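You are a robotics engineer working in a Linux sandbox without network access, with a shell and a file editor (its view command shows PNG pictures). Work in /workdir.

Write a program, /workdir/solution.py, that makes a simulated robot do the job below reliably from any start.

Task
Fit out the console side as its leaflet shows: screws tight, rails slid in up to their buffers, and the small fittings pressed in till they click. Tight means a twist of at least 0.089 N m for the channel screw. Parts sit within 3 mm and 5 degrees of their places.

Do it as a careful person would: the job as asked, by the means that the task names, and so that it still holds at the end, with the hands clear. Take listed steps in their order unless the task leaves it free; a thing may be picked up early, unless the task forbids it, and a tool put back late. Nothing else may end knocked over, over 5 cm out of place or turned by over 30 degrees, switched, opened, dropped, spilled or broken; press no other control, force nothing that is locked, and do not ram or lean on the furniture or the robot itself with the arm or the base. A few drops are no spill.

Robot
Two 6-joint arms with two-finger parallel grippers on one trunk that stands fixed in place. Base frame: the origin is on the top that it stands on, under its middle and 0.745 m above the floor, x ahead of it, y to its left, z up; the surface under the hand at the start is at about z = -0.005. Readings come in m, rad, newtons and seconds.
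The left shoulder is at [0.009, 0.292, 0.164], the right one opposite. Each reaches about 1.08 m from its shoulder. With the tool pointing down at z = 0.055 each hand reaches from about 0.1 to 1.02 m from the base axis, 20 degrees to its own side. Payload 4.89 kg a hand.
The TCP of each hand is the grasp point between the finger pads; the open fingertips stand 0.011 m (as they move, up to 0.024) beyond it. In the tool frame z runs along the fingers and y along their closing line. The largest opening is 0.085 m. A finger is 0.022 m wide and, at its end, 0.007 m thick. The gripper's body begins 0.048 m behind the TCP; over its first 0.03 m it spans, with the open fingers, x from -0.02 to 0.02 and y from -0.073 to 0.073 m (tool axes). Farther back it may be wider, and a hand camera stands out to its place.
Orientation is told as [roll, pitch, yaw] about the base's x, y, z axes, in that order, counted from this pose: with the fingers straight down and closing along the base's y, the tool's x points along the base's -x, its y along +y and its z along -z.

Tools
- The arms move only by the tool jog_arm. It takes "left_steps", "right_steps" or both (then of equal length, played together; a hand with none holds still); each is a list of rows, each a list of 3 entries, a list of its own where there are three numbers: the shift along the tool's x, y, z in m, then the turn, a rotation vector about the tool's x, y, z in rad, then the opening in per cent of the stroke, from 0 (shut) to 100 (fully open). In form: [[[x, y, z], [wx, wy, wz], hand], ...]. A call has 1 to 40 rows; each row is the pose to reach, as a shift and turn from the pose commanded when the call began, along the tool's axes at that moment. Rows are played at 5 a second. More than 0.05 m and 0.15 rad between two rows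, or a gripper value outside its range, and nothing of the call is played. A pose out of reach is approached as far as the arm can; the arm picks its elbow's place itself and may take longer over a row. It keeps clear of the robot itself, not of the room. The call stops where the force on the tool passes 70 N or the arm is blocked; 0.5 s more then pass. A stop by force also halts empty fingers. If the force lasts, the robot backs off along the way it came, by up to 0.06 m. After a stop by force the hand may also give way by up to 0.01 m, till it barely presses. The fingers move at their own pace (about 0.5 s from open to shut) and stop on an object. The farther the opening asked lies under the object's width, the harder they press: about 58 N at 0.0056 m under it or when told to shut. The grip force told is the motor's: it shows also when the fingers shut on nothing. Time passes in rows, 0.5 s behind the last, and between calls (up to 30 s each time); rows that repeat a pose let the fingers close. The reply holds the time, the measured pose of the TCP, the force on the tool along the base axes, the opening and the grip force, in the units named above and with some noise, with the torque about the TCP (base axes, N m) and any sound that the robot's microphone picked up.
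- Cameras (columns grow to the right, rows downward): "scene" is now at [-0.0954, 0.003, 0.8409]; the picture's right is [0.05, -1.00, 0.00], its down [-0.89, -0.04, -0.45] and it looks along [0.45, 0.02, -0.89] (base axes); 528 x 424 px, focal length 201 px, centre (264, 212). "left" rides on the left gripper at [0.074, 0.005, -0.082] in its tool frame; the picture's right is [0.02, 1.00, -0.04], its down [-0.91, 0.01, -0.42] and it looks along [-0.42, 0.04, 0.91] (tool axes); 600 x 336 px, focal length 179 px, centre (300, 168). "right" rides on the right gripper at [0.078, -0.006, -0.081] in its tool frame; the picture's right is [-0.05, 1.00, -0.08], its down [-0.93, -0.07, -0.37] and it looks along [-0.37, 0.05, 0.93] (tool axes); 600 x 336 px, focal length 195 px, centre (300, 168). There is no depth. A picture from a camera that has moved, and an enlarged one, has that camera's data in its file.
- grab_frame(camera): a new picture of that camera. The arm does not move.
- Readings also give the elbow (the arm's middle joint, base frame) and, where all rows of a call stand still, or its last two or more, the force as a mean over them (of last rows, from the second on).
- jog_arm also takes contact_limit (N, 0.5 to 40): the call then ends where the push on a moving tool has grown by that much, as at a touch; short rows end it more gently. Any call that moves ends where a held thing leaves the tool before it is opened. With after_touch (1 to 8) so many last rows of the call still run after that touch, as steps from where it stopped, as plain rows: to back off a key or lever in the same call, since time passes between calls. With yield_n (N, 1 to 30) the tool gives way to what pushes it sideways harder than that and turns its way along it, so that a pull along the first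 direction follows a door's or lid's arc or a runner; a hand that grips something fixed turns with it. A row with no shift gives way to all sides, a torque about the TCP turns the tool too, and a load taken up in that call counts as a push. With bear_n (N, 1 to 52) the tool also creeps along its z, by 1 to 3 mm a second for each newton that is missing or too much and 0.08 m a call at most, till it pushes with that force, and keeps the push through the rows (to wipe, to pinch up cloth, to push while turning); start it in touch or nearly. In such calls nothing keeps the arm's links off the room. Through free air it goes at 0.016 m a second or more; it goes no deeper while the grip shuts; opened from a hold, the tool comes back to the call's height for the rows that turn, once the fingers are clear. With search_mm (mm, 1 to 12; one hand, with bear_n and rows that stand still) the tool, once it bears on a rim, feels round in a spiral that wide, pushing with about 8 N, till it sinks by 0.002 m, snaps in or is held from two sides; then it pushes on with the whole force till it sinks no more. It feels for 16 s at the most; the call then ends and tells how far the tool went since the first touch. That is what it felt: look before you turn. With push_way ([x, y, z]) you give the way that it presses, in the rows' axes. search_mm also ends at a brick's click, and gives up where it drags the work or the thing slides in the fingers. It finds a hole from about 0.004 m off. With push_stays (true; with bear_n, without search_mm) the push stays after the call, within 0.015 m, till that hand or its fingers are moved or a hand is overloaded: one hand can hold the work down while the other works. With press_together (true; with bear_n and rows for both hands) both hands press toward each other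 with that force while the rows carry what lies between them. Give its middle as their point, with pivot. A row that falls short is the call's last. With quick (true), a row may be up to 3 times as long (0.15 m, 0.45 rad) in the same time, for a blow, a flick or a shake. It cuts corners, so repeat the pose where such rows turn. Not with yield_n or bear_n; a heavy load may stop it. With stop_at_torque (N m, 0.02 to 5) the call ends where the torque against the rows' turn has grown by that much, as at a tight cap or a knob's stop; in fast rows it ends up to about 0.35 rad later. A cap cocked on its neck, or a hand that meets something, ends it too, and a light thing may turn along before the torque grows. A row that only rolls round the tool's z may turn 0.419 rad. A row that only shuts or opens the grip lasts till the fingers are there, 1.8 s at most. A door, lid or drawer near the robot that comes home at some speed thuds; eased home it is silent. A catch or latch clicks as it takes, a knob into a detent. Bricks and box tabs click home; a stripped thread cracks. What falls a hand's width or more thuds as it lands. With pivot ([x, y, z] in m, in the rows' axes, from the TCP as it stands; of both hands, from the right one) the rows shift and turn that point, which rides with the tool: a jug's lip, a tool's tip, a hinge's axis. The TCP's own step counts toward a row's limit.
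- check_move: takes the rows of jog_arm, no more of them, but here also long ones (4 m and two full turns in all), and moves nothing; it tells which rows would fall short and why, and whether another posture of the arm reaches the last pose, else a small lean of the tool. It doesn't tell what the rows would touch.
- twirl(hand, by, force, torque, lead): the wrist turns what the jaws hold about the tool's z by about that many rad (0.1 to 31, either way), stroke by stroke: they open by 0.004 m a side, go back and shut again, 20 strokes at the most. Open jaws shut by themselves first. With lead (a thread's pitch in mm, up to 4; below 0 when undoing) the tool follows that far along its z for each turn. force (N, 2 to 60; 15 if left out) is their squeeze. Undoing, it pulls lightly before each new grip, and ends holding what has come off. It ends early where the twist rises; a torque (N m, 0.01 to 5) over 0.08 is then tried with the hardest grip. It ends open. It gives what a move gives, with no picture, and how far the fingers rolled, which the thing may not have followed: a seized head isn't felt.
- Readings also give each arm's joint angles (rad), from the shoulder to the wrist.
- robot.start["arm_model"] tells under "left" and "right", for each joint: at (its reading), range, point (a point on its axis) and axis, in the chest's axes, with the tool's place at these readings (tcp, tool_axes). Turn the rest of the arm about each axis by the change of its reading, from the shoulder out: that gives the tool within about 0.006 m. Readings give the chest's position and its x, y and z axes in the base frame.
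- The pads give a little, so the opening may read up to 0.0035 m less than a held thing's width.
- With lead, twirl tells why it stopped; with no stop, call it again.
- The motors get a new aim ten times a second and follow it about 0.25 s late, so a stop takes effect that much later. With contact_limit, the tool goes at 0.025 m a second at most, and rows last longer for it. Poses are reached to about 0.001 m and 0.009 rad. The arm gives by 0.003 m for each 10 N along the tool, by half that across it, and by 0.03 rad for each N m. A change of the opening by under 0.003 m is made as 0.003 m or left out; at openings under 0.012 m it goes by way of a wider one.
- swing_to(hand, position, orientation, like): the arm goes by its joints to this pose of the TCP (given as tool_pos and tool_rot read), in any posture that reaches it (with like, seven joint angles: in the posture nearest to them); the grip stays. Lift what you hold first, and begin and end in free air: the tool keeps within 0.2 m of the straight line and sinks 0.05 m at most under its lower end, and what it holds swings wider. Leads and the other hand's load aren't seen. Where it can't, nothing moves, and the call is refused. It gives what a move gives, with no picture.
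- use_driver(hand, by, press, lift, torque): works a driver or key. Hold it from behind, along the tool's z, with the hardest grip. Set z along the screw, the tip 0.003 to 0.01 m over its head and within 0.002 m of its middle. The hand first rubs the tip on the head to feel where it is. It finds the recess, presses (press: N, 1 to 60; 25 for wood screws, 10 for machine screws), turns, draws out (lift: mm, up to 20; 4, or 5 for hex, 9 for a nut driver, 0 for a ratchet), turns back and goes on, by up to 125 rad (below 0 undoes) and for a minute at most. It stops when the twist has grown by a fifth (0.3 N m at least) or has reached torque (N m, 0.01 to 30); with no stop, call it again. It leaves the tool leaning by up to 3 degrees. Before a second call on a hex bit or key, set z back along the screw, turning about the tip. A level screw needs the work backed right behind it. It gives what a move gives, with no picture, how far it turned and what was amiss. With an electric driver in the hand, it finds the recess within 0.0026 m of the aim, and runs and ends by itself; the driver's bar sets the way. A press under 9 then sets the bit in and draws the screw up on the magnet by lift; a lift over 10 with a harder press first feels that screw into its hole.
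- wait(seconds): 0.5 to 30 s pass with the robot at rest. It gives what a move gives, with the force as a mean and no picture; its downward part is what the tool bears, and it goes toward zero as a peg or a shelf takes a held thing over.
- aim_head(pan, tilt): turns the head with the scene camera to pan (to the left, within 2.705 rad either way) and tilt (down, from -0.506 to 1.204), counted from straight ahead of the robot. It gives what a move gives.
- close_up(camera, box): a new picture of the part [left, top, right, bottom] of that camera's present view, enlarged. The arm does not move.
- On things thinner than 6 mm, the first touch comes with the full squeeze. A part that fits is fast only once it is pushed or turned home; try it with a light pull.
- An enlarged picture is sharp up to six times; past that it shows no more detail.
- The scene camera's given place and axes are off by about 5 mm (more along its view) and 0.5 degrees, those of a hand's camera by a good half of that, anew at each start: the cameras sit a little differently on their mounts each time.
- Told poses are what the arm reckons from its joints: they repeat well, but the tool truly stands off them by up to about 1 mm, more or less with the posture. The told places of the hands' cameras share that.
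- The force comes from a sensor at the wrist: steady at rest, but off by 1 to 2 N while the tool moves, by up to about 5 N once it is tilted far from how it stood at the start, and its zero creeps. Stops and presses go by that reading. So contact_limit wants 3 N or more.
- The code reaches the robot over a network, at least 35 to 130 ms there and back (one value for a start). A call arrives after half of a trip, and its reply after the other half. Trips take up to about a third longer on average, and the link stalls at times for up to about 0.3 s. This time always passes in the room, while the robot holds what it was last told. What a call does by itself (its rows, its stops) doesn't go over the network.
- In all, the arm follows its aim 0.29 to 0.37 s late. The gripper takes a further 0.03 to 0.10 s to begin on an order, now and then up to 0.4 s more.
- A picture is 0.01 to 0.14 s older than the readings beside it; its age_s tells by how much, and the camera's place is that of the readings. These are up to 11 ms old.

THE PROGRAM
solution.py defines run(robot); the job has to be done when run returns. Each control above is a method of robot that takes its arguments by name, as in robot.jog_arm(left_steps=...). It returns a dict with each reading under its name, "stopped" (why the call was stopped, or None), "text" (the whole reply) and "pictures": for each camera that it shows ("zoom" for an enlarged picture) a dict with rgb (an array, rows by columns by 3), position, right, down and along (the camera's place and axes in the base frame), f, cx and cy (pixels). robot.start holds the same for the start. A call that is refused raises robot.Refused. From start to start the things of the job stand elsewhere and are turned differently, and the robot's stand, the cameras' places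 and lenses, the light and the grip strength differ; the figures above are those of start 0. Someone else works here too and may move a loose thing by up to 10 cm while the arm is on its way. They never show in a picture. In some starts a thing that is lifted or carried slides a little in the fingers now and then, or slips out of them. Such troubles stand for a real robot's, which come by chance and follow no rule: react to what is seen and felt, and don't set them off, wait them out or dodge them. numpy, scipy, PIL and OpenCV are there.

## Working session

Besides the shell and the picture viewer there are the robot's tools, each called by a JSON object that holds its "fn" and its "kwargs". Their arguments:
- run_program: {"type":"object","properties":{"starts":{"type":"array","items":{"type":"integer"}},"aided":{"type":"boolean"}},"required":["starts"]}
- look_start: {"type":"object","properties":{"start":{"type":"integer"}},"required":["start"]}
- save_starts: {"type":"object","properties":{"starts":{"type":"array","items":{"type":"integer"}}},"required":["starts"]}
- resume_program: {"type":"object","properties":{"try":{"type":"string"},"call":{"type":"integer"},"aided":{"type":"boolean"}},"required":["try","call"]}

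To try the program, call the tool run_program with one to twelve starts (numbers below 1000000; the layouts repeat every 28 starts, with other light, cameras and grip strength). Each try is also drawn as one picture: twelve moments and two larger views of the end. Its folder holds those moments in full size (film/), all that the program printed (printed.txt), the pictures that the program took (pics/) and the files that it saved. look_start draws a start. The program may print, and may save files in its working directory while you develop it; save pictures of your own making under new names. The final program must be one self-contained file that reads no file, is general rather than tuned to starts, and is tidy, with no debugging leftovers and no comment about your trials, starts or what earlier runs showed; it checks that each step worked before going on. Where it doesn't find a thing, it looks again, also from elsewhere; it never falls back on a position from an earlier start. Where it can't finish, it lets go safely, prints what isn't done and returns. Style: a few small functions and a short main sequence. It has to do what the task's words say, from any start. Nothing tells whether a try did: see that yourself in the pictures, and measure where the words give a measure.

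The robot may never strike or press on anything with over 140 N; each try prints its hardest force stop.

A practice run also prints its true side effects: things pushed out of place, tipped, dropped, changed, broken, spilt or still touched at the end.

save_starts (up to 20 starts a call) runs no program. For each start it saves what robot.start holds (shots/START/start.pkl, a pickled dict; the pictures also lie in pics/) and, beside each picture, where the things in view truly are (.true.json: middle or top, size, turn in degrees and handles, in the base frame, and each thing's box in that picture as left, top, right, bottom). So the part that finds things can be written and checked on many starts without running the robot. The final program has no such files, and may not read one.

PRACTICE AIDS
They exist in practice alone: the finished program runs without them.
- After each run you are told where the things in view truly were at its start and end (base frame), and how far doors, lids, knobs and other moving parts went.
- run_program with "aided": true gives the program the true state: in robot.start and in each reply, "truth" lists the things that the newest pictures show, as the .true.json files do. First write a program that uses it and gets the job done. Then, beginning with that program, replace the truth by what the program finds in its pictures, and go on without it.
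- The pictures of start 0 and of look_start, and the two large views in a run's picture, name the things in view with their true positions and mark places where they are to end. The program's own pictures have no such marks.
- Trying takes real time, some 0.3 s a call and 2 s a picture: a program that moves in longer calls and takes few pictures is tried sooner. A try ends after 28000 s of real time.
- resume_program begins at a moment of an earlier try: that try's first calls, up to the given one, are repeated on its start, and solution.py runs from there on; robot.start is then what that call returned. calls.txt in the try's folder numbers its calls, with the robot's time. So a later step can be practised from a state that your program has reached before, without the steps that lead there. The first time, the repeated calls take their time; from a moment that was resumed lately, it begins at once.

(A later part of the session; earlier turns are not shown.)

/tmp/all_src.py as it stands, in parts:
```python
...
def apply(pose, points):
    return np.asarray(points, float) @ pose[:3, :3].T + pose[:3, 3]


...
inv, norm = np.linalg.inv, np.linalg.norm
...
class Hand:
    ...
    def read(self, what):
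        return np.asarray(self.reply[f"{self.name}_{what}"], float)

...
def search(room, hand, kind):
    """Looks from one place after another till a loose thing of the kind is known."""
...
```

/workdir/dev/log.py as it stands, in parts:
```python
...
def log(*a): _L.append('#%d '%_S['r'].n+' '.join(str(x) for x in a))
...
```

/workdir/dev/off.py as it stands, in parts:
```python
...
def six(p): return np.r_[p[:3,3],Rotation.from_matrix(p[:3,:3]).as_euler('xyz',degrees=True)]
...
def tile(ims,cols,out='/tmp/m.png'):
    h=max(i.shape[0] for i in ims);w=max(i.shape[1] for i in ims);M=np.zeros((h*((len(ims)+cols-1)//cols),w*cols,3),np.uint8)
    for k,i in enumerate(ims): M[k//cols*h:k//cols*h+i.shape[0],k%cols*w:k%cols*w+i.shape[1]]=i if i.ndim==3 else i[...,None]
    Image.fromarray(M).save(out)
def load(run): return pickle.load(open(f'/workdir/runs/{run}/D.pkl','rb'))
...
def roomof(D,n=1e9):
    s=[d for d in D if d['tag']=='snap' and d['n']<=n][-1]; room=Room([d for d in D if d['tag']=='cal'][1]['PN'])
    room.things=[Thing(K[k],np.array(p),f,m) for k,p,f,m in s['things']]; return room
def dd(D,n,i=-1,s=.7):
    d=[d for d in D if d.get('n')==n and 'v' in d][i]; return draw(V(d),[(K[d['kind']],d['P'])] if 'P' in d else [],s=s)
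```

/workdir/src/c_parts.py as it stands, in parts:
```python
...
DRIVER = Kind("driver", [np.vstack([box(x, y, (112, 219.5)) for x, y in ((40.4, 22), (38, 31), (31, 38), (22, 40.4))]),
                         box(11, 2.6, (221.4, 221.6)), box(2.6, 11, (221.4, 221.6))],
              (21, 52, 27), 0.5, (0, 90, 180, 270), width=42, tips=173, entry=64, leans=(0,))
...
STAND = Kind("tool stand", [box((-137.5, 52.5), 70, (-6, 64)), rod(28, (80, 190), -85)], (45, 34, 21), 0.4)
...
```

```bash
cd /workdir && cat src/h_fit.py src/i_driver.py src/j_main.py; cat dev/log.py dev/lg.sh
```

```text
# ---------------------------------------------------------------- fitting the parts

def bring(room, hand, pose):
    """Carries the load to a pose in free air, checking just above it how it sits in the fingers."""
    room.travel(hand, shift(z=25 if hand.load.kind.long else 10) @ hand.with_load_at(pose), step=25)
    check_load(hand)
    if hand.jog(hand.with_load_at(pose), contact_limit=10, step=4):
        raise Trouble(f"the {hand.load.kind.name} meets something on its way")


def release(hand):
    hand.grip(hand.width + 7)
    hand.load = None


def height_over(hand, seat, x=0.0):
    return apply(inv(seat) @ hand.load_pose, (x, 0, 0))[2]


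def inspect(room, hand, kind, seat):
    """Backs off from a part just put in, and notes where it is."""
    hand.move(hand.aim @ shift(z=-15), shift(z=30) @ hand.aim @ shift(z=-15), rows=3)
    spread = (12, 4, 0, 0, 0, 2) if kind is RAIL else (4, 4, 5, 0, 2, 3) if kind.long else (0, 0.6, 10, 0, 0, 0)
    for yaws in (None, (-45, 0, -90), (45, -135, 90)):
        if yaws:
            room.face(hand, seat[:3, 3], 200, (30, 20, 40), yaws)
        view = room.look(hand, apply(seat, kind.corners), 15)
        frame = seat if kind.long else shift(*seat[:3, 3]) @ turn(z=heading(hand.pose))
        pose, clear = refit(kind, [view], seat, frame, np.multiply(spread, 0.15), spread)
        if clear > PLAIN:
            room.things.append(Thing(kind, pose))
            return room.things[-1]
    raise Trouble(f"the {kind.name} is not in its place")


def lay_channel(room, hand, seat):
    """Sets the front peg in its hole, then swings the rear one into its own."""
    peg = shift(PEG_X[1] - SEATS[CHANNEL][0][0, 3])
    bring(room, hand, seat @ peg @ shift(z=CHANNEL.entry + 2) @ turn(y=1) @ inv(peg))
    hand.jog(shift(z=-CHANNEL.entry - 2) @ hand.aim, contact_limit=5, step=1.5)
    if height_over(hand, seat, peg[0, 3]) > CHANNEL.entry - 2:
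        hand.feel_for_hole(4)
    for yaw in (0, 1, -1, 0):
        hand.jog(hand.with_load_at(seat @ peg @ turn(0, -0.3, yaw) @ inv(peg)))
    release(hand)
    channel = inspect(room, hand, CHANNEL, seat)
    miss = abs(apply(inv(seat) @ channel.pose, CHANNEL.corners) - CHANNEL.corners).max(0)
    if np.any(miss > (2.5, 2, 3)):
        raise Trouble("the channel's pegs are not in their holes")
    channel.pose = seat
    return channel


def start_in_hole(room, hand, seat):
    """Lowers the load till it has entered its seat, feeling for the hole if need be."""
    kind = hand.load.kind
    for reach in (3, 5, 7):
        bring(room, hand, seat @ shift(z=kind.entry + 4))
        hand.clicked = False
        hand.jog(hand.with_load_at(seat @ shift(z=-3)), contact_limit=5, step=1.5)
        if hand.clicked or height_over(hand, seat) < kind.entry - 5:
            return
        if hand.feel_for_hole(reach) or hand.clicked or height_over(hand, seat) < kind.entry - 3:
            return
        hand.lift(kind.entry + 5, step=5)
    raise Trouble(f"the {kind.name} does not go into its hole")


def set_screw(room, hand, seat):
    start_in_hole(room, hand, seat)
    release(hand)
    screw = inspect(room, hand, SCREW, seat)
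    if gap(screw.pose, seat)[0] > 3:
        raise Trouble("the screw does not stand in its hole")
    screw.pose = seat
    return screw


def fingertips_at(room, hand, path):
    """Poses of the shut hand, as upright as may be, with its tips at the points of the path."""
    for lean, toward, yaw in itertools.product((0, 12, 24, 36), (0, 90, 180), (0, 180)):
        slant = turn(z=toward) @ turn(y=lean) @ turn(z=yaw - toward) @ shift(z=tip_reach(0)) @ DOWN
        tools = [pose @ shift(z=lean / 5) @ slant for pose in path]
        if all(room.spare(hand, tool, 0) > 0 for tool in tools) and hand.reaches(shift(z=40) @ tools[0], *tools):
            return tools
    raise Trouble("the fingertips do not get there")


def press_home(room, hand, kind, seat):
    """Presses on a fitting with the fingertips, rubbing round a little if it sticks."""
    top = seat @ (shift(4, 0, 9) if kind is CATCH else shift(z=kind.bounds[1][2]))
    above, home = fingertips_at(room, hand, [top @ shift(z=kind.entry + 4), top])
    hand.opening = 0
    hand.move(shift(z=25) @ above, rows=4)
    hand.move(above)
    if hand.jog(shift(z=-2) @ home, contact_limit=6, step=2):
        hand.press(10, 20, 30, 40, 52)
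        for radius in (1.2, 2.0):
            if not hand.clicked:
                circle = [shift(radius * np.cos(a), radius * np.sin(a)) @ hand.aim for a in range(13)]
                hand.bear(50, *circle, hand.aim, rows=3)


def press_in(room, hand, seat):
    """Starts a fitting in its seat and presses it in till it clicks."""
    kind = hand.load.kind
    start_in_hole(room, hand, seat)
    hand.press(10, 20)
    release(hand)
    hand.move(hand.aim @ shift(z=-10), shift(z=25) @ hand.aim @ shift(z=-10))
    if not hand.clicked:
        press_home(room, hand, kind, seat)
        hand.lift(25)
    if not hand.clicked:
        inspect(room, hand, kind, seat)
        raise Trouble(f"the {kind.name} does not click in")
    room.things.append(Thing(kind, seat))
    return room.things[-1]


def push_rail(room, hand, seat, behind):
    """Pushes a rail that is at most so far behind its seat up to the buffer."""
    tail = seat @ shift(RAIL.bounds[0][0] - 11, 0, 2)
    hand.grip(0)
    first, last = fingertips_at(room, hand, [tail @ shift(-behind - 15), tail])
    hand.move(shift(z=35) @ first)
    hand.move(first, step=10)
    hand.jog(seat @ shift(10) @ inv(seat) @ last, contact_limit=10, step=5)
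    hand.move(seat @ shift(-12) @ inv(seat) @ hand.aim)
    return inspect(room, hand, RAIL, seat)


def slide_rail(room, hand, seat):
    """Threads a rail into its channel's open end, and pushes it on by its tail."""
    mouth, inside = way_in(RAIL, seat)
    for _ in range(3):
        bring(room, hand, mouth)
        if not hand.jog(hand.with_load_at(inside), contact_limit=10, step=5):
            break
        hand.move(hand.with_load_at(mouth), step=10)
    else:
        raise Trouble("the rail jams in the channel")
    release(hand)
    hand.lift(35)
    rail = push_rail(room, hand, seat, gap(seat, inside)[0])
    if gap(seat, rail.pose)[0] > 2.5:
        raise Trouble("the rail does not reach its buffer")
    return rail


def put_down(room, hand, home):
    """Takes what the hand may still hold back to where it lay, and clears the hand."""
    hand.settle()
    hand.aim = hand.pose
    if hand.load and hand.width > 3:
        room.travel(hand, hand.with_load_at(shift(z=hand.load.kind.entry + 15) @ home), step=25)
        hand.jog(hand.with_load_at(home), contact_limit=6, step=3)
        room.things.append(Thing(hand.load.kind, home))
        release(hand)
    hand.load = None
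    hand.move(hand.aim @ shift(z=-50))


METHODS = {CHANNEL: lay_channel, SCREW: set_screw, RAIL: slide_rail}


def fit_part(room, hand, kind, seat):
    """Fetches a part and fits it in the seat, with fresh attempts where something goes wrong."""
    home = None
    for attempts_left in reversed(range(4)):
        try:
            home, goal = fetch(room, hand, kind, seat)
            part = METHODS.get(kind, press_in)(room, hand, goal)
            part.fitted = True
            return part
        except Trouble:
            put_down(room, hand, home)
            if not attempts_left:
                raise


# ---------------------------------------------------------------- the driver

def show_bit(room, hand, watcher, pose):
    """Holds the driver at a pose, where the other hand's camera sees how it sits in the fingers: its body, then its bit."""
    room.travel(hand, hand.with_load_at(pose), level=DRIVER.tips + 70, step=25)
    for kind, *spreads in ((DRIVER, (0, 0, 1, 0, 0.3, 0), (3, 0, 8, 0, 4, 0), (0, -8, 8)),
                           (BIT, (0, 0, 0, 0, 0.7, 0), (0, 0, 0, 0, 1.5, 0), (-2, 2))):
        view = room.look(watcher, apply(hand.load_pose, kind.corners), 12)
        view.screens += finger_solids(hand.pose, hand.width)
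        seen, clear = refit(kind, [view], hand.load_pose, hand.pose, *spreads)
        if clear > PLAIN:
            hand.load.pose = inv(hand.pose) @ seen


def drive_screw(room, hand, watcher, seat):
    """Runs a screw down till the driver's clutch clicks with the head on the channel's floor."""
    axis, head = shift(*seat[:3, 3]) @ turn(z=-15), SCREW.bounds[1][2]
    for _ in range(3):
        show_bit(room, hand, watcher, axis @ shift(z=40))
        hand.move(hand.with_load_at(axis @ shift(z=30)), hand.with_load_at(axis @ shift(z=head + 4)), step=5)
        hand.reply = hand.robot.use_driver(hand=hand.name, by=100, press=20, lift=4)
        hand.aim, tight = hand.pose, "twist" in str(hand.reply["stopped"])
        depth = height_over(hand, axis)
        hand.jog(hand.aim @ turn(z=-1), rows=2)  # eases the twist, which wedges the bit in the recess
        hand.lift(8, step=1.5)
        hand.lift(17, step=6)
        if tight and 1.5 < depth < 6.5:
            return
    raise Trouble("a screw does not get tight")


def tighten_screws(room, hand, watcher):
    watcher.opening = STROKE
    room.face(watcher, apply(room.panel, (SCREW_X[0], 0, 40)), 280, (60, 50, 40), (-110, -130, -90, -70))
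    hand.move(OFF_PARK)
    home, _ = fetch(room, hand, DRIVER, hand.panel @ shift(z=20))
    try:
        for seat in SEATS[SCREW]:
            drive_screw(room, hand, watcher, hand.panel @ seat)
    finally:
        show_bit(room, hand, watcher, shift(*hand.panel[:3, 3] + (0, 0, 60)) @ turn(z=-15))
        room.travel(hand, hand.with_load_at(home @ shift(z=DRIVER.entry + 25)), level=DRIVER.tips + 70, step=25)
        hand.jog(hand.with_load_at(home), contact_limit=6, step=5)
        if height_over(hand, home) > DRIVER.entry - 2:
            hand.feel_for_hole(6)
        if height_over(hand, home) > 4:
            hand.jog(shift(z=2 - height_over(hand, home)) @ hand.aim, step=3, yield_n=2)
        release(hand)
        hand.lift(70)
        room.things.append(Thing(DRIVER, home, margin=5))
        hand.move(OFF_PARK, PARK)


# ---------------------------------------------------------------- the job

PARK, OFF_PARK = shift(360, -170, 660) @ DOWN, shift(490, -250, 540) @ DOWN  # of the right hand
LEFT_PARK = shift(400, 350, 560) @ DOWN


def survey_bench(room, robot, rough, white):
    """Notes the tall things from the head camera, which has the panel at the pose `rough`."""
    wide = View(robot.grab_frame(camera="scene")["pictures"]["scene"])

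    def look(x):
        area = wide.box_round(apply(rough, box(x, (50, 330), (-PANEL_TOP, 200))), 4)
        correction = inv(wide.told) @ room.panel @ inv(rough) @ wide.told
        return View(robot.close_up(camera="scene", box=area)["pictures"]["zoom"], correction, white)

    view = look((-430, 220))
    feet = [room.panel @ shift(x, y, -PANEL_TOP) for x in (-200, -100, 0) for y in (160, 230)]
    leaflet = clearest(fit(LEAFLET, [view], foot @ turn(x=-28), foot, (60, 40, 0, 0, 0, 8)) for foot in feet)
    view = look((120, 520))
    driver = clearest(find(DRIVER, [view], room.panel, Room.FIXTURES["bench"], shift(z=6), 4))
    if min(leaflet[1], driver[1]) < FAINT:
        raise Trouble("the leaflet or the driver is not to be seen")
    stand = clearest(fit(STAND, [view], driver[0] @ turn(z=a), driver[0], (4, 4, 0, 0, 0, 20)) for a in ROUND[::2])
    room.things += [Thing(kind, pose, margin=8) for kind, (pose, _) in ((LEAFLET, leaflet), (STAND, stand), (DRIVER, stand))]


def get_bearings(robot, left, right):
    """Finds the panel, sets both hands' cameras true on it, and notes what lies about."""
    rough, white = find_panel(robot)
    left.white = right.white = white
    left.move(at_height(left.aim, 360), at_height(LEFT_PARK, 400), LEFT_PARK)
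    right.move(at_height(OFF_PARK, 330), shift(*rough[:2, 3] + (80, 0), 330) @ DOWN)
    calibrate(right, rough)
    right.move(at_height(right.aim, 330), OFF_PARK, PARK)
    room = Room(right.panel)
    survey_bench(room, robot, rough, white)
    left.move(shift(380, 150, 330) @ DOWN)
    calibrate(left, right.panel)
    room.panel = left.panel
    survey(room, left, Room.FIXTURES["tray"], OVER_TRAY[0], [BUFFER, CATCH, CLIP, SCREW])
    survey(room, left, RACK, OVER_RACK[0], [RAIL, CHANNEL])
    return room


def fit_all(room, hand, kind):
    seats = [hand.panel @ seat for seat in SEATS[kind]]
    if kind is CATCH:
        rails = [thing.pose for thing in room.things if thing.kind is RAIL]
        seats = [rail @ inv(SEATS[RAIL][0]) @ SEATS[CATCH][0] for rail in rails]
    for seat in seats:
        fit_part(room, hand, kind, seat)
    for thing in room.loose(kind):
        room.dismiss(thing)


def run(robot):
    left, right = Hand(robot, "left"), Hand(robot, "right")
    to_do = list(SEATS)
    try:
        room = get_bearings(robot, left, right)
        while to_do:
            fit_all(room, left, to_do[0])
            if to_do[0] is SCREW:
                tighten_screws(room, right, left)
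            to_do.pop(0)
        print("The console side is fitted out.")
    except (Trouble, robot.Refused) as trouble:
        print(f"Stopped: {trouble}. Not done: the fitting of each " + ", ".join(kind.name for kind in to_do) + ".")
    left.opening = STROKE
    left.jog(shift(z=100) @ left.aim)
# ---- logging wrappers (development only)
import sys as _sys, traceback as _tb
TN={CHANNEL:('runner channel',3.75),RAIL:('runner rail',13),SCREW:('channel screw',8),BUFFER:('runner buffer',10.5),CATCH:('release catch',5),CLIP:('panel clip',5),DOWEL:('fluted dowel',15),DRIVER:('electric cross screwdriver',153),BIT:('electric cross screwdriver',153)}
_L=[]; _D=[]; _S={}
import time as _time; _t0=_time.time()
def log(*a): _L.append('#%d '%_S['r'].n+' '.join(str(x) for x in a))
def note(*a): log('!!',*a); print('#%d'%_S['r'].n,*a)
def _r(v,n=1): return '['+' '.join('%.*f'%(n,x) for x in v)+']'
def _truth(kind,P):
    T=[(shift(*1000*np.array(t['centre']))@turn(z=t['yaw']-90*(kind is CLIP)),t['tilt']) for t in _S['r'].now if kind in TN and t['name']==TN[kind][0]]
    if not T: return ''
    Q,t=min(T,key=lambda t:gap(t[0],P)[0]); e=to_six(inv(P@shift(z=TN[kind][1]))@Q)
    return 'true'+_r(e[[0,1,2,5]] if kind.turns!=ROUND else e[:3])+'t%d'%t
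_refit=refit
def refit(kind,views,guess,frame,*spread):
    P,q=_refit(kind,views,guess,frame,*spread); who=_sys._getframe(1).f_code.co_name.replace('<genexpr>','spot')
    log(' ',who,kind.name,'%.2f'%q,_r(to_six(inv(guess)@P)),_truth(kind,P))
    _D.append(dict(tag=who,n=_S['r'].n,kind=kind.name,v=[dict(pack(v),rgb=cv2.imencode('.png',np.clip(v.rgb,0,255).astype(np.uint8))[1],screens=v.screens) for v in views],guess=guess,frame=frame,spread=spread,P=P,q=q,T=_S['r'].now,L=_S['left'].pose,R=_S['right'].pose))
    return P,q
_find=find
def find(kind,views,panel,grounds,rest,count):
    F=_find(kind,views,panel,grounds,rest,count); log(' find',kind.name,*['%.2f'%q+_r(apply(inv(panel),P[:3,3])[:2],0) for P,q in sorted(F,key=lambda r:-r[1])[:9] if q>.3])
    _D.append(dict(tag='find',n=_S['r'].n,kind=kind.name,v=[dict(pack(view),rgb=cv2.imencode('.png',np.clip(view.rgb,0,255).astype(np.uint8))[1],screens=view.screens) for view in views],PN=panel,grounds=grounds,rest=rest,count=count,F=F,T=_S['r'].now))
    return F
_hi=Hand.__init__
def _hinit(s,robot,name): _hi(s,robot,name); _S[name]=s
Hand.__init__=_hinit
def _ljog(s,*poses,**kw):
    r=_jog(s,*poses,**kw); x=extra(s.reply).replace('the force on the tool changed by as much as was asked; the commanded pose now lies on the row\'s line, as far along as the tool got','touch')
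    o={k:v for k,v in kw.items() if k in('bear_n','search_mm','contact_limit')}
    if x or o: log('   jog',s.name[0],_r(apply(inv(s.panel if s.panel is not None else np.eye(4)),(s.load_pose if s.load else s.pose)[:3,3])),'F',_r(s.read('contact_force'),0),'w%.1f'%s.width,*['%s=%s'%(k[:4],v) for k,v in o.items()],x[:260])
    if r and 'as much as' not in r and 'search_mm' not in kw or 'leant' in x or 'thud' in x: note('STOP',x[:120])
    return r
Hand.jog=_ljog
_ti=Trouble.__init__
def _tinit(s,*a): _ti(s,*a); note('TROUBLE',str(a[0])[:100])
Trouble.__init__=_tinit
def _wrap(name,f):
    g=globals()[name]
    def w(*a,**k):
        r=g(*a,**k); f(r,*a,**k); return r
    globals()[name]=w
_wrap('plan_grasp',lambda r,room,hand,kind,*a:note('no plan',kind.name) if not r else log('PLAN',kind.name,'at',_r(six(inv(room.panel)@r[0].pose),0),'hold',_r(six(r[1]@DOWN),0),'seat',_r(six(inv(room.panel)@r[2])[[0,1,5]],0)))
_wrap('take',lambda r,room,hand,thing,hold:r or note('not taken',thing.kind.name,'w%.1f'%hand.width,thing in room.things))
_wrap('calibrate',lambda r,hand,panel:(log('cal',hand.name,_r(six(hand.panel)),_r(to_six(inv(panel)@hand.panel)),hand.white),_D.append(dict(tag='cal',hand=hand.name,PN=hand.panel,c=hand.correction,m=hand.mount,white=hand.white))))
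_wrap('survey_bench',lambda r,room,*a:log('bench',*[t.kind.name+_r(six(t.pose)[[0,1,5]],0) for t in room.things]))
_wrap('height_over',lambda r,*a:log('   height %.1f'%r))
_run=run
def run(robot):
    robot=_S['r']=Spy(robot); ud=robot._r.use_driver
    def use_driver(**k):
        robot.n+=1; r=ud(**k); log('   driver',extra(r)[:300],r['right_ft_torque']); return r
    robot.use_driver=use_driver
    try: (globals().get('trial') or _run)(robot)
    except Exception: note(_tb.format_exc()[-500:])
    finally:
        open('log.txt','w').write('\n'.join(_L)+'\n'); _pk.dump(_D,open('D.pkl','wb')); print('calls',robot.n,'cpu %.0f real %.0f'%(_time.process_time(),_time.time()-_t0))
def _snap(room):
    _S['room']=room
    _D.append(dict(tag='snap',n=_S['r'].n,kind='',things=[(t.kind.name,t.pose.round(4).tolist(),t.fitted,t.margin) for t in room.things],load={h:_S[h].load and (_S[h].load.kind.name,_S[h].load.pose.round(5).tolist()) for h in('left','right')}))
_fp=fit_part
def fit_part(room,hand,kind,seat): _snap(room); log('PART',kind.name); return _fp(room,hand,kind,seat)
_ts=tighten_screws
def tighten_screws(room,*a): _snap(room); log('PART driver'); return _ts(room,*a)
def restore(robot):
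    K={k.name:k for k in list(SEATS)+[DRIVER,STAND,LEAFLET]}; H=[]
    for n in('left','right'):
        r=robot.wait(seconds=.5); r['pictures']=robot.grab_frame(camera=n)['pictures']; robot.start=r; h=Hand(robot,n); H.append(h)
        h.opening=min(85,h.width) if h.read('finger_force')<5 else 0
        h.panel,h.correction,h.mount,h.white=[np.array(x) for x in STATE[n]]
    room=Room(H[0].panel)
    def ortho(p): p=np.array(p); p[:3,:3]=Rotation.from_matrix(p[:3,:3]).as_matrix(); return p
    room.things=[Thing(K[k],ortho(p),f,m) for k,p,f,m in STATE['things']]
    return room,*H
def keep(tag,*vs,**k): _D.append(dict(tag=tag,n=_S['r'].n,kind='',v=[dict(pack(v),rgb=cv2.imencode('.png',np.clip(v.rgb,0,255).astype(np.uint8))[1],screens=v.screens) for v in vs],T=_S['r'].now,**k))
#!/bin/bash
# lg.sh run from to [grep -v pattern]
awk -v a=$2 -v b=$3 '{n=substr($1,2)+0} n>=a&&n<=b' /workdir/runs/$1/log.txt | grep -v -E "cont=10 $|${4:-zzzz}" | sed -e 's/stopped in row [0-9]* (left hand): //; s/-\?\b0\.0\b/0/g; s/the left tool went since the first touch/went/; s/; the commanded pose.*//; s/   */ /' | cut -c1-${W:-190}
```

```bash
cd /workdir && cat dev/off.py dev/common.py | head -120; echo ----; dev/lg.sh 046_start32 255 345
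```

```text
import glob,json,pickle,sys,time
_src=''.join(open(f).read() for f in sorted(glob.glob('/workdir/src/*.py')))
open('/tmp/all_src.py','w').write(_src)
exec(compile(_src,'/tmp/all_src.py','exec'))
from PIL import Image
np.set_printoptions(precision=2,suppress=True,linewidth=200)
def six(p): return np.r_[p[:3,3],Rotation.from_matrix(p[:3,:3]).as_euler('xyz',degrees=True)]
def loadpic(f,corr=np.eye(4)):
    p=json.load(open(f[:-4]+'.json'));p['rgb']=np.array(Image.open(f).convert('RGB'));return View(p,corr)
def unpack(d):
    v=View.__new__(View);v.__dict__.update(d);v.rgb=v.rgb.astype(np.float32);return v
def ortho(v,P,xr,yr,s,gamma=1,grid=10):
    xs=np.arange(xr[0],xr[1],1/s);ys=np.arange(yr[1],yr[0],-1/s)
    X,Y=np.meshgrid(xs,ys);px=v.project(apply(P,np.dstack([X,Y,0*X]))).astype(np.float32)
    im=cv2.remap(v.rgb,px,None,cv2.INTER_CUBIC);im=(255*(np.clip(im,0,255)/255)**gamma).astype(np.uint8)
    if grid:
        for x in range(int(np.ceil(xr[0]/grid))*grid,int(xr[1]),grid):
            c=int(round((x-xr[0])*s));im[::4,min(c,im.shape[1]-1)]=(0,255,0);cv2.putText(im,str(x),(c+1,10),0,.33,(255,255,0))
        for y in range(int(np.ceil(yr[0]/grid))*grid,int(yr[1]),grid):
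            r=min(int(round((yr[1]-y)*s)),im.shape[0]-1);im[r,::4]=(0,255,0);cv2.putText(im,str(y),(1,r-1),0,.33,(255,255,0))
    return im
def tile(ims,cols,out='/tmp/m.png'):
    h=max(i.shape[0] for i in ims);w=max(i.shape[1] for i in ims);M=np.zeros((h*((len(ims)+cols-1)//cols),w*cols,3),np.uint8)
    for k,i in enumerate(ims): M[k//cols*h:k//cols*h+i.shape[0],k%cols*w:k%cols*w+i.shape[1]]=i if i.ndim==3 else i[...,None]
    Image.fromarray(M).save(out)
def load(run): return pickle.load(open(f'/workdir/runs/{run}/D.pkl','rb'))
def small(im,s): return cv2.resize(np.asarray(im).astype(np.uint8),None,fx=s,fy=s,interpolation=cv2.INTER_AREA)
K={k.name:k for k in (CHANNEL,RAIL,SCREW,BUFFER,CATCH,CLIP,DOWEL,DRIVER)}
TN={CHANNEL:('runner channel',3.75),RAIL:('runner rail',13),SCREW:('channel screw',8),BUFFER:('runner buffer',10.5),CATCH:('release catch',5),CLIP:('panel clip',5),DOWEL:('fluted dowel',15),DRIVER:('electric cross screwdriver',153)}
def truth(kind,src): return [(shift(*1000*np.array(t['centre']))@turn(z=t['yaw']-90*(kind is CLIP))@shift(z=-TN[kind][1]),t['tilt']) for t in src if t['name']==TN[kind][0]]
def whiteof(D):
    PN=[d for d in D if d['tag']=='cal'][0]['PN']; v=unpack([d for d in D if d['tag']=='done'][0]['v']); wh=np.median(v.sample(v.rgb,v.project(apply(PN,[(x,0,0) for x in range(-30,60,10)]))),0); return wh/wh.mean()
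def viewof(d,wh=1,hand='L',PN=None):
    v=unpack(d['v']); v.rgb=(v.rgb/wh).astype(np.float32)
    if 'screens' not in d['v']:
        v.screens=[] if 'scene' in d['tag'] else finger_solids(d[hand],d['w'] if hand=='L' else 70)
        if PN is not None: v.screens.append(planes_of(box((195,435),(-140,40),(-42,TRAY_TOP)))@inv(PN))
    return v
def draw(v,items,s=1,crop=None):
    im=np.clip(v.rgb,0,255).astype(np.uint8); im=cv2.resize(im,None,fx=s,fy=s,interpolation=cv2.INTER_CUBIC if s>1 else cv2.INTER_AREA)
    for kind,P,*txt in items:
        t=Trace(kind,P,v,.3)
        px=(v.project(apply(P,t.points))+.5)*s
        for p,i in zip(px,t.inside): im[int(p[1]),int(p[0])]=(0,255,0) if i else (255,255,0)
        if txt and len(px): cv2.putText(im,txt[0],tuple(px.mean(0).astype(int)+(8,0)),0,.4,(0,255,255))
    if crop and len(px):
        c=np.clip(px.mean(0).astype(int),(crop[0]//2,crop[1]//2),(im.shape[1]-crop[0]//2,im.shape[0]-crop[1]//2)); im=im[c[1]-crop[1]//2:c[1]+crop[1]//2,c[0]-crop[0]//2:c[0]+crop[0]//2]
    return im
K.update({k.name:k for k in (BIT,STAND,LEAFLET)})
def V(d,i=0):
    x=dict(d['v'][i]); x['rgb']=cv2.imdecode(x['rgb'],1); return unpack(x)
def at(D,n,kind=None): return [d for d in D if d.get('n')==n and kind in(None,d['kind'])][-1]
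def roomof(D,n=1e9):
    s=[d for d in D if d['tag']=='snap' and d['n']<=n][-1]; room=Room([d for d in D if d['tag']=='cal'][1]['PN'])
    room.things=[Thing(K[k],np.array(p),f,m) for k,p,f,m in s['things']]; return room
def dd(D,n,i=-1,s=.7):
    d=[d for d in D if d.get('n')==n and 'v' in d][i]; return draw(V(d),[(K[d['kind']],d['P'])] if 'P' in d else [],s=s)
# ---- dev helpers
import pickle as _pk
from PIL import Image as _Im
np.set_printoptions(precision=2,suppress=True,linewidth=200)
TRUTH={}
def things(r):
    t=r.get('truth')
    return [] if t is None else (t['things'] if isinstance(t,dict) else t)
def extra(r):
    return ' | '.join(l for l in r['text'].split('\n') if not l.startswith(('time:','left_','right_','chest','head pan','left joints','right joints','stops so far')))
def six(p): return np.r_[p[:3,3],Rotation.from_matrix(p[:3,:3]).as_euler('xyz',degrees=True)]
def savepic(name,v): _Im.fromarray(v.rgb.astype(np.uint8)).save(name+'.png')
def pack(v): return dict(rgb=v.rgb.astype(np.uint8),f=v.f,centre=v.centre,size=v.size,told=v.told,pose=v.pose)
class Spy:
    def __init__(s,robot): s._r=robot; s.start=robot.start; s.Refused=robot.Refused; s.T=list(things(robot.start)); s.n=0; s.now=[]
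    def __getattr__(s,k):
        f=getattr(s._r,k)
        def g(**kw):
            s.n+=1
            r=f(**kw)
            if r.get('pictures'):
                s.now=things(r)
                for x in s.now:
                    s.T=[y for y in s.T if not (y['name']==x['name'] and norm(np.array(y['centre'])-x['centre'])<.006)]+[x]
            return r
        return g
    def where(s,name):
        return [shift(*1000*np.array(x['centre']))@turn(z=x['yaw']) for x in sorted(s.T,key=lambda x:x['centre'][0] if 'runner' in name and 'buf' not in name else -x['centre'][1]) if x['name']==name]
VERBOSE=[0]
_jog=Hand.jog
def _vjog(s,*poses,**kw):
    r=_jog(s,*poses,**kw)
    e=to_six(inv(poses[-1])@s.pose); x=extra(s.reply)
    if VERBOSE[0]>1 or (VERBOSE[0] and (x or norm(e[:3])>1.3 or norm(e[3:])>.8 or len(kw)>1)):
        print(' #%d'%s.robot.n,s.name[0],six(s.pose)[[0,1,2,5]].round(1),'e',e.round(1),'F',s.read('contact_force'),'w',round(s.width,1),{k:v for k,v in kw.items() if k!='step'} or '',x.replace('the force on the tool changed by as much as was asked; the commanded pose now lies on the row\'s line, as far along as the tool got','touch')[:330])
    return r
Hand.jog=_vjog
def start0(robot):
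    robot=Spy(robot); L,R=Hand.__new__(Hand),Hand.__new__(Hand)
    for h,n in((L,'left'),(R,'right')):
        r=robot.wait(seconds=.5); r['pictures']=robot.grab_frame(camera=n)['pictures']; robot.start=r; h.__init__(robot,n)
        h.opening=h.width if h.read('finger_force')<5 else 0; h.opening=min(h.opening,85)
    L.correction=from_six([-0.2,.55,.6,-.04,-.18,-.16]); R.correction=from_six([-1.48,.9,-3,.13,.15,-.3])
    return robot,L,R,shift(321.5,49.45,36.4)@turn(z=-91.24)
def grasp_at(x,tip,width,lean=0,side=0):
    return shift(x,0,tip+6*abs(np.sin(np.radians(lean))))@turn(y=lean)@turn(z=side)@shift(z=tip_reach(width))@DOWN
----
#256 spot driver 0.83 [0 -0.1 0 0 0 -0.2] true[1.3 0.7 -0.6 -90.1]t0
#264 show_bit driver 0.94 [-0.7 0 0.5 0 0 0] true[1.6 0.5 -0.3 -89.9]t0
#265 show_bit bit 0.80 [2.6 0 0 0 -0.8 0] 
#267 driver heard: click | turned: 0 | stopped: the twist has grown [0, -0.11, 0.05]
#267 height 3.9
#273 show_bit driver 1.02 [0.1 0 0.2 0 0 0] true[0.7 0.1 -1.2 -90.2]t0
#274 show_bit bit 1.47 [0.5 0 0 0 -0.1 0] 
#276 driver heard: click | turned: 0 | stopped: the twist has grown [-0.01, -0.07, 0.07]
#276 height 4.2
#282 show_bit driver 1.24 [0 0 0.4 0 0.5 0] true[-0.9 0.2 -1.0 -90.0]t0
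#283 show_bit bit 1.04 [-0.3 0 0 0 0.1 0] 
#285 driver heard: click | turned: 0 | stopped: the twist has grown [-0.02, -0.07, 0.07]
#285 height 4.6
#291 show_bit driver 1.58 [5.6 0 -0.4 0 -0.9 0] true[-4.0 0.1 -0.9 -89.8]t0
#292 show_bit bit 1.23 [-5.9 0 0 0 1.7 0] 
#294 driver heard: click | turned: 0 | stopped: the twist has grown [-0.06, -0.03, 0.05]
#294 height 3.9
#300 show_bit driver 1.33 [-0.2 0 0.2 0 -0.7 0] true[0.1 0.1 -0.5 -90.0]t1
#301 show_bit bit 1.03 [-0.2 0 0 0 0 0] 
#304 jog r [407.5 124.0 28.5] F [-1 0 -2] w41.9 cont=6 stopped in row 7 (right hand): touch
#304 height 64.5
#305 jog r [409.6 120.0 28.7] F [-1 0 5] w41.9 bear=10 sear=6 the right tool went since the first touch: [-0.0047, -0.0032, 0]
#305 height 64.7
#305 height 64.7
#306 jog r [410.0 124.2 24.0] F [-1 -0 -1] w41.9 stopped in row 12 (right hand): the force on the tool passed its limit at 81 N (the readings are from after the stop)
#306 !! STOP stopped in row 12 (right hand): the force on the tool passed its limit at 81 N (the readings are from after the stop); t
#309 jog r [248.4 53.2 627.9] F [-0 1 0] w49.5 heard: thud
#309 !! STOP heard: thud
#309 PART buffer
#311 PLAN buffer at [218 -40 -26 0 0 0] hold [0 0 36 0 0 0] seat [92 -45 -0]
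#314 spot buffer 1.35 [0.2 0.3 0 0 0 0.7] true[0.3 -0.3 0.3 -0.3]t0
#316 spot buffer 1.39 [-0.1 0 0 0 0 0.1] true[0.4 -0.3 0.3 -0.4]t0
#324 check_load buffer 0.82 [0 0 0.1 0 0 0] true[-0.2 -0.1 0.4 -0.4]t0
#326 jog l [92.5 -45.5 7.4] F [0 -0 1] w26.1 cont=5 touch
#326 height 4.9
#327 jog l [90.8 -45.8 4.0] F [0 -2 1] w26.1 bear=10 sear=3 went: [-0.0003, 0.0022, -0.0036] | it sank and bears again, or is held from two sides
#328 jog l [90.8 -45.7 3.8] F [-0 -2 10] w26.1 bear=10 
#329 jog l [91.1 -45.7 3.7] F [-0 -0 20] w26.1 bear=20 
#336 jog l [92.5 -44.2 48.6] F [-0 -1 1] w0.0 cont=6 touch
#337 jog l [92.3 -44.0 48.4] F [-0 -1 10] w0.0 bear=10 
#338 jog l [92.7 -44.1 48.3] F [-0 0 20] w0.0 bear=20 
#339 jog l [92.9 -43.9 48.1] F [-1 1 30] w0.0 bear=30 
#340 jog l [92.3 -44.5 47.3] F [0 1 40] w0.0 bear=40 heard: snap
#342 PART buffer
#344 PLAN buffer at [259 -23 -26 0 0 -8] hold [0 0 36 0 0 0] seat [92 45 -0]
```

```bash
cd /workdir && ls runs/046_start32 runs/046_start32/film | head -40; grep -n -i -E "driver|block|stand" runs/046_start32/*.txt | grep -v log.txt | cut -c1-220 | head -20; dev/lg.sh 046_start32 0 80 | grep -E "bench|cal"; dev/lg.sh 046_start32 245 258
```

```text
runs/046_start32:
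D.pkl
calls.txt
film
film.png
log.txt
pics
printed.txt
solution.py

runs/046_start32/film:
00_0s.png
01_33s.png
02_64s.png
03_129s.png
04_185s.png
05_264s.png
06_382s.png
07_571s.png
08_781s.png
09_912s.png
10_1067s.png
11_1203s.png
runs/046_start32/calls.txt:267:267 381.5 s use_driver
runs/046_start32/calls.txt:276:276 414.4 s use_driver
runs/046_start32/calls.txt:285:285 446.0 s use_driver
runs/046_start32/calls.txt:294:294 480.2 s use_driver
#28 cal right [292.4 75.2 33.6 0 0 -86.7] [0 -2.0 8.0 0 0 -0.2] [0.98 0.98 1.04]
#32 bench leaflet[490 178 -92] tool stand[442 -323 -72] driver[442 -323 -72]
#57 cal left [292.1 75.4 33.2 0 0 -86.7] [-0.2 -0.2 -0.5 0 0 0.1] [0.98 0.98 1.04]
#245 inspect screw 0.65 [-0.1 -0.1 -1.0 0 0 0] true[0.1 -0.4 0.8]t0
#245 PART driver
#250 PLAN driver at [406 126 -36 0 0 105] hold [0 0 195 0 0 0] seat [0 0 90]
#254 spot driver 0.93 [-1.9 -0.7 0 0 0 0.1] true[1.3 0.6 -0.6 -90.3]t0
#256 spot driver 0.83 [0 -0.1 0 0 0 -0.2] true[1.3 0.7 -0.6 -90.1]t0
```

```bash
cd /workdir && cat > /tmp/a.py <<'E'
exec(open('dev/off.py').read())
D=load('046_start32')
PN=[d for d in D if d['tag']=='cal'][0]['PN']
last=None
for d in D:
    for t in d.get('T',[]):
        if 'block' in t['name'] or 'driver' in t['name']:
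            s=(t['name'],tuple(apply(inv(PN),1000*np.array(t['centre'])).round(0)),round(t['yaw']))
            if 230<d['n']<330 or d['n']<60: print(d['n'],s)
ims=[dd(D,n,s=1) for n in (254,256)]
tile(ims,2)
E
python3 /tmp/a.py | head -50
```

```text
254 ('electric cross screwdriver', (np.float64(406.0), np.float64(126.0), np.float64(116.0)), -72)
256 ('electric cross screwdriver', (np.float64(406.0), np.float64(126.0), np.float64(116.0)), -72)
264 ('electric cross screwdriver', (np.float64(-91.0), np.float64(-43.0), np.float64(193.0)), -105)
273 ('electric cross screwdriver', (np.float64(24.0), np.float64(-45.0), np.float64(193.0)), -105)
282 ('electric cross screwdriver', (np.float64(-91.0), np.float64(45.0), np.float64(193.0)), -105)
291 ('electric cross screwdriver', (np.float64(24.0), np.float64(44.0), np.float64(192.0)), -105)
300 ('electric cross screwdriver', (np.float64(-2.0), np.float64(-1.0), np.float64(213.0)), -105)
314 ('cross screwdriver', (np.float64(307.0), np.float64(110.0), np.float64(58.0)), -96)Traceback (most recent call last):
  File "/tmp/a.py", line 8, in <module>
    s=(t['name'],tuple(apply(inv(PN),1000*np.array(t['centre'])).round(0)),round(t['yaw']))
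                                                                                 ~^^^^^^^
KeyError: 'yaw'
```

```bash
cd /workdir && cat > /tmp/a.py <<'E'
exec(open('dev/off.py').read())
import re
for run in sorted(glob.glob('runs/04[126]_*')):
    L=open(run+'/log.txt').read().split('\n')
    i=[k for k,l in enumerate(L) if 'PART driver' in l]; j=[k for k,l in enumerate(L) if 'PART buffer' in l]
    if not i: continue
    S=L[i[0]:j[0] if j else None]
    sp=[l for l in S if 'spot driver' in l][-1].split('true')[-1]
    pl=[l for l in S if 'PLAN' in l][-1].split('at')[1].split('hold')[0]
    sb=[l for l in S if 'show_bit' in l]
    print(run[5:],pl,'spot',sp,'| 1st',sb[0].split('driver')[1].replace('0.0','0').replace('-0 ','0 '),sb[1].split('bit bit')[1].replace('0.0','0').replace('-0 ','0 '))
    print('     ',[ (re.search(r'\[.*?\]',l).group(0),'S' if 'sear' in l else '') for l in S if 'jog r' in l and ('cont=6' in l or 'sear' in l)])
E
python3 /tmp/a.py | cut -c1-200
```

```text
Traceback (most recent call last):
  File "/tmp/a.py", line 11, in <module>
    print(run[5:],pl,'spot',sp,'| 1st',sb[0].split('driver')[1].replace('0.0','0').replace('-0 ','0 '),sb[1].split('bit bit')[1].replace('0.0','0').replace('-0 ','0 '))
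                                       ~~^^^
IndexError: list index out of range
```

View /workdir/runs/046_start32/film.png

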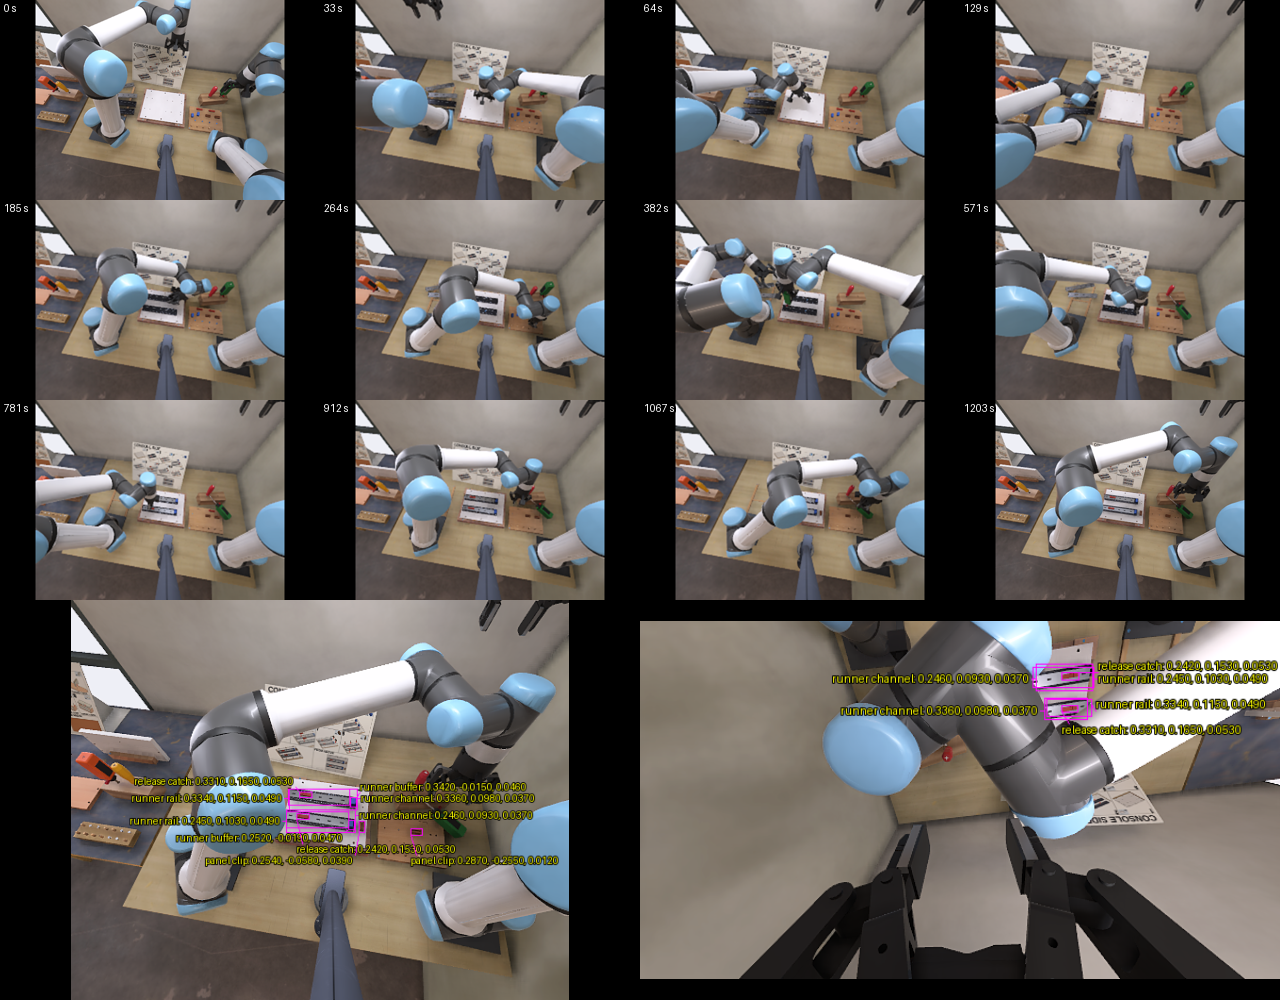

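```bash
cd /workdir && cat > /tmp/a.py <<'E'
exec(open('dev/off.py').read())
import re
for run in sorted(glob.glob('runs/04[26]_*')):
    L=open(run+'/log.txt').read().split('\n')
    i=[k for k,l in enumerate(L) if 'PART driver' in l]; j=[k for k,l in enumerate(L) if 'PART buffer' in l]
    if not i: continue
    S=L[i[0]:j[0] if j else None]
    sp=[l for l in S if 'spot driver' in l][-1].split('true')[-1]
    pl=[l for l in S if 'PLAN' in l][-1].split(' at ')[1].split('hold')[0]
    D=load(run[5:]); PN=[d for d in D if d['tag']=='cal'][0]['PN']
    H=[(d['n'],*apply(inv(PN),1000*np.array(t['centre'])).round(0).astype(int).tolist()[:2],t.get('yaw')) for d in D for t in d.get('T',[]) if t['name']=='cross screwdriver']
    H=[h for k,h in enumerate(H) if k==0 or max(abs(h[1]-H[k-1][1]),abs(h[2]-H[k-1][2]))>1]
    print(run[5:],pl,sp,[ re.search(r'\[.*?\]',l).group(0)+('S' if 'sear' in l else '') for l in S if 'jog r' in l and ('cont=6' in l or 'sear' in l)],H[:4])
print({t['name'] for d in D for t in d.get('T',[])})
E
python3 /tmp/a.py | cut -c1-260
```

```text
042_start1 [340 210 -36 0 0 53]  [1.8 0.6 -0.4 -89.5]t0 ['[336.0 208.5 29.0]', '[336.4 213.4 -27.5]S'] [(164, 270, 262, -129.0)]
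042_start10 [369 172 -36 0 0 68]  [1.4 0.5 0.1 -89.0]t0 ['[368.5 171.2 19.1]'] [(69, -710, -19, -96.0), (84, 291, 204, -117.0), (350, -710, -19, -96.0), (415, 291, 204, -118.0)]
042_start11 [300 221 -36 0 0 74]  [0.7 0.6 0.3 -89.7]t0 ['[301.9 220.9 -34.9]'] [(69, -709, -21, -90.0), (102, 220, 245, -106.0), (361, -709, -21, -90.0), (413, 220, 244, -106.0)]
042_start14 [352 178 -36 0 0 81]  [1.4 1.6 0.2 -90.4]t0 ['[351.9 175.3 -33.6]'] [(136, 268, 191, -96.0)]
042_start4 [405 127 -36 0 0 105]  [1.2 0.5 0.0 -90.8]t0 ['[406.6 124.8 29.2]', '[398.8 126.3 -35.1]S'] [(114, 325, 106, -72.0), (265, 311, 111, -108.0), (300, 317, 107, -97.0)]
042_start7 [357 146 -37 0 0 95]  #235   spot driver 0.88 [-0.1 0.2 0.0 0.0 0.0 -0.2]  ['[355.8 144.2 -34.2]'] []
042_start8 [397 99 -36 0 0 75]  [1.9 0.3 -0.3 -90.2]t0 ['[399.8 96.5 -34.7]'] [(86, 319, 120, -99.0)]
046_start12 [356 154 -36 0 0 58]  [2.2 -0.4 0.2 -89.8]t0 ['[354.6 153.1 -34.4]'] [(272, 284, 198, -109.0)]
046_start15 [328 196 -36 0 0 54]  [-0.1 1.8 0.4 -89.9]t0 ['[326.4 193.0 18.0]'] [(311, 257, 244, -115.0)]
046_start16 [358 131 -36 0 0 73]  [1.7 -0.1 0.2 -89.3]t0 ['[357.9 129.5 -33.9]'] [(123, 278, 155, -101.0)]
046_start17 [370 156 -36 0 0 104]  [1.3 0.4 -0.5 -90.6]t0 ['[370.0 155.9 18.7]'] [(69, -709, -21, -89.0), (106, 288, 137, -75.0), (281, 284, 138, -98.0), (353, -709, -21, -89.0)]
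046_start18 [353 154 -36 0 0 73]  [0.9 -0.1 0.7 -90.1]t0 ['[352.9 155.3 19.2]'] [(104, 272, 180, -105.0)]
046_start32 [406 126 -36 0 0 105]  [1.3 0.7 -0.6 -90.1]t0 ['[407.5 124.0 28.5]', '[409.6 120.0 28.7]S'] [(114, 325, 105, -72.0), (314, 307, 110, -96.0)]
046_start36 [398 99 -36 0 0 75]  [1.5 0.0 -0.4 -89.9]t0 ['[398.3 95.2 -35.2]'] [(69, -709, -20, -84.0), (86, 318, 120, -99.0), (112, -709, -20, -84.0), (120, 318, 120, -99.0)]
046_start41 [311 238 -36 0 0 75]  [0.9 0.2 0.4 -90.4]t0 ['[314.1 235.8 18.5]'] [(69, -708, -20, -92.0), (103, 233, 260, -107.0), (371, -708, -20, -92.0), (437, 233, 259, -107.0)]
{'electric cross screwdriver', 'fluted dowel', 'console side', 'release catch', 'tool block', 'console side leaflet', 'cross screwdriver', 'runner rail', 'channel screw', 'panel clip', 'runner channel', 'runner buffer', 'way bar (green end pushed in: it drives
```

```bash
cd /workdir && cat > /tmp/a.py <<'E'
exec(open('dev/off.py').read())
for run in ('046_start32','042_start4','046_start17'):
    D=load(run); PN=[d for d in D if d['tag']=='cal'][0]['PN']
    for name in ('tool block','cross screwdriver'):
        H=[(d['n'],*apply(inv(PN),1000*np.array(t.get('centre',t.get('top')))).round(0).astype(int).tolist(),t.get('yaw'),t.get('tilt')) for d in D for t in d.get('T',[]) if t['name']==name]
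        H=[h for h in H if h[1]>0]
        print(run,name,[h for k,h in enumerate(H) if k==0 or h[1:]!=H[k-1][1:] or k<len(H)-1 and h[1:]!=H[k+1][1:]][:9])
    r=roomof(D,250); print([(t.kind.name,six(inv(PN)@t.pose).round(0)) for t in r.things if t.kind in (STAND,DRIVER)])
print([t for d in D for t in d.get('T',[]) if t['name'] in('tool block','cross screwdriver')][:2])
D=load('046_start32')
tile([dd(D,n,s=1) for n in (254,256)],2)
E
python3 /tmp/a.py | cut -c1-420; sed -n 246,264p runs/046_start32/calls.txt | cut -c1-100
```

```text
046_start32 tool block [(161, 364, 116, -8, -72.0, 0)]
046_start32 cross screwdriver [(114, 325, 105, 58, -72.0, 1), (198, 325, 105, 58, -72.0, 1), (314, 307, 110, 58, -96.0, 2)]
[('tool stand', array([406., 126., -36.,   0.,   0.,  15.])), ('driver', array([406., 126., -36.,   0.,   0.,  15.]))]
042_start4 tool block [(114, 364, 117, -7, -72.0, 0), (249, 364, 117, -7, -72.0, 0), (265, 355, 118, -7, -74.0, 0), (279, 355, 118, -7, -74.0, 0), (300, 355, 116, -7, -75.0, 0)]
042_start4 cross screwdriver [(114, 325, 106, 59, -72.0, 1), (249, 325, 106, 59, -72.0, 1), (265, 311, 111, 59, -108.0, 3), (286, 311, 111, 59, -108.0, 3), (300, 317, 107, 59, -97.0, 2)]
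[('tool stand', array([405., 127., -36.,   0.,   0.,  15.])), ('driver', array([405., 127., -36.,   0.,   0.,  15.]))]
046_start17 tool block [(106, 328, 147, -8, -75.0, 0), (246, 328, 147, -8, -75.0, 0), (304, 328, 146, -8, -75.0, 0)]
046_start17 cross screwdriver [(106, 288, 137, 58, -75.0, 1), (246, 288, 137, 58, -75.0, 1), (281, 284, 138, 58, -98.0, 3)]
[('tool stand', array([370., 156., -36.,   0.,   0.,  14.])), ('driver', array([370., 156., -36.,   0.,   0.,  14.]))]
[{'name': 'cross screwdriver', 'centre': [0.267, 0.774, 0.091], 'size': [0.032, 0.028, 0.19], 'yaw': -89.0, 'tilt': 1, 'foot_top_z': [-0.004, 0.187]}, {'name': 'cross screwdriver', 'centre': [0.267, 0.774, 0.091], 'size': [0.032, 0.028, 0.19], 'yaw': -89.0, 'tilt': 1, 'foot_top_z': [-0.004, 0.187]}]
246 324.2 s check_move
247 329.5 s jog_arm
248 331.4 s jog_arm
249 332.6 s jog_arm
250 332.7 s check_move
251 332.8 s check_move
252 335.7 s jog_arm
253 337.2 s jog_arm
254 337.3 s close_up
255 339.4 s jog_arm
256 339.4 s close_up
257 343.3 s jog_arm
258 344.6 s jog_arm
259 345.9 s jog_arm
260 346.0 s check_move
261 349.8 s jog_arm
262 350.1 s check_move
263 356.9 s jog_arm
264 357.0 s close_up
```

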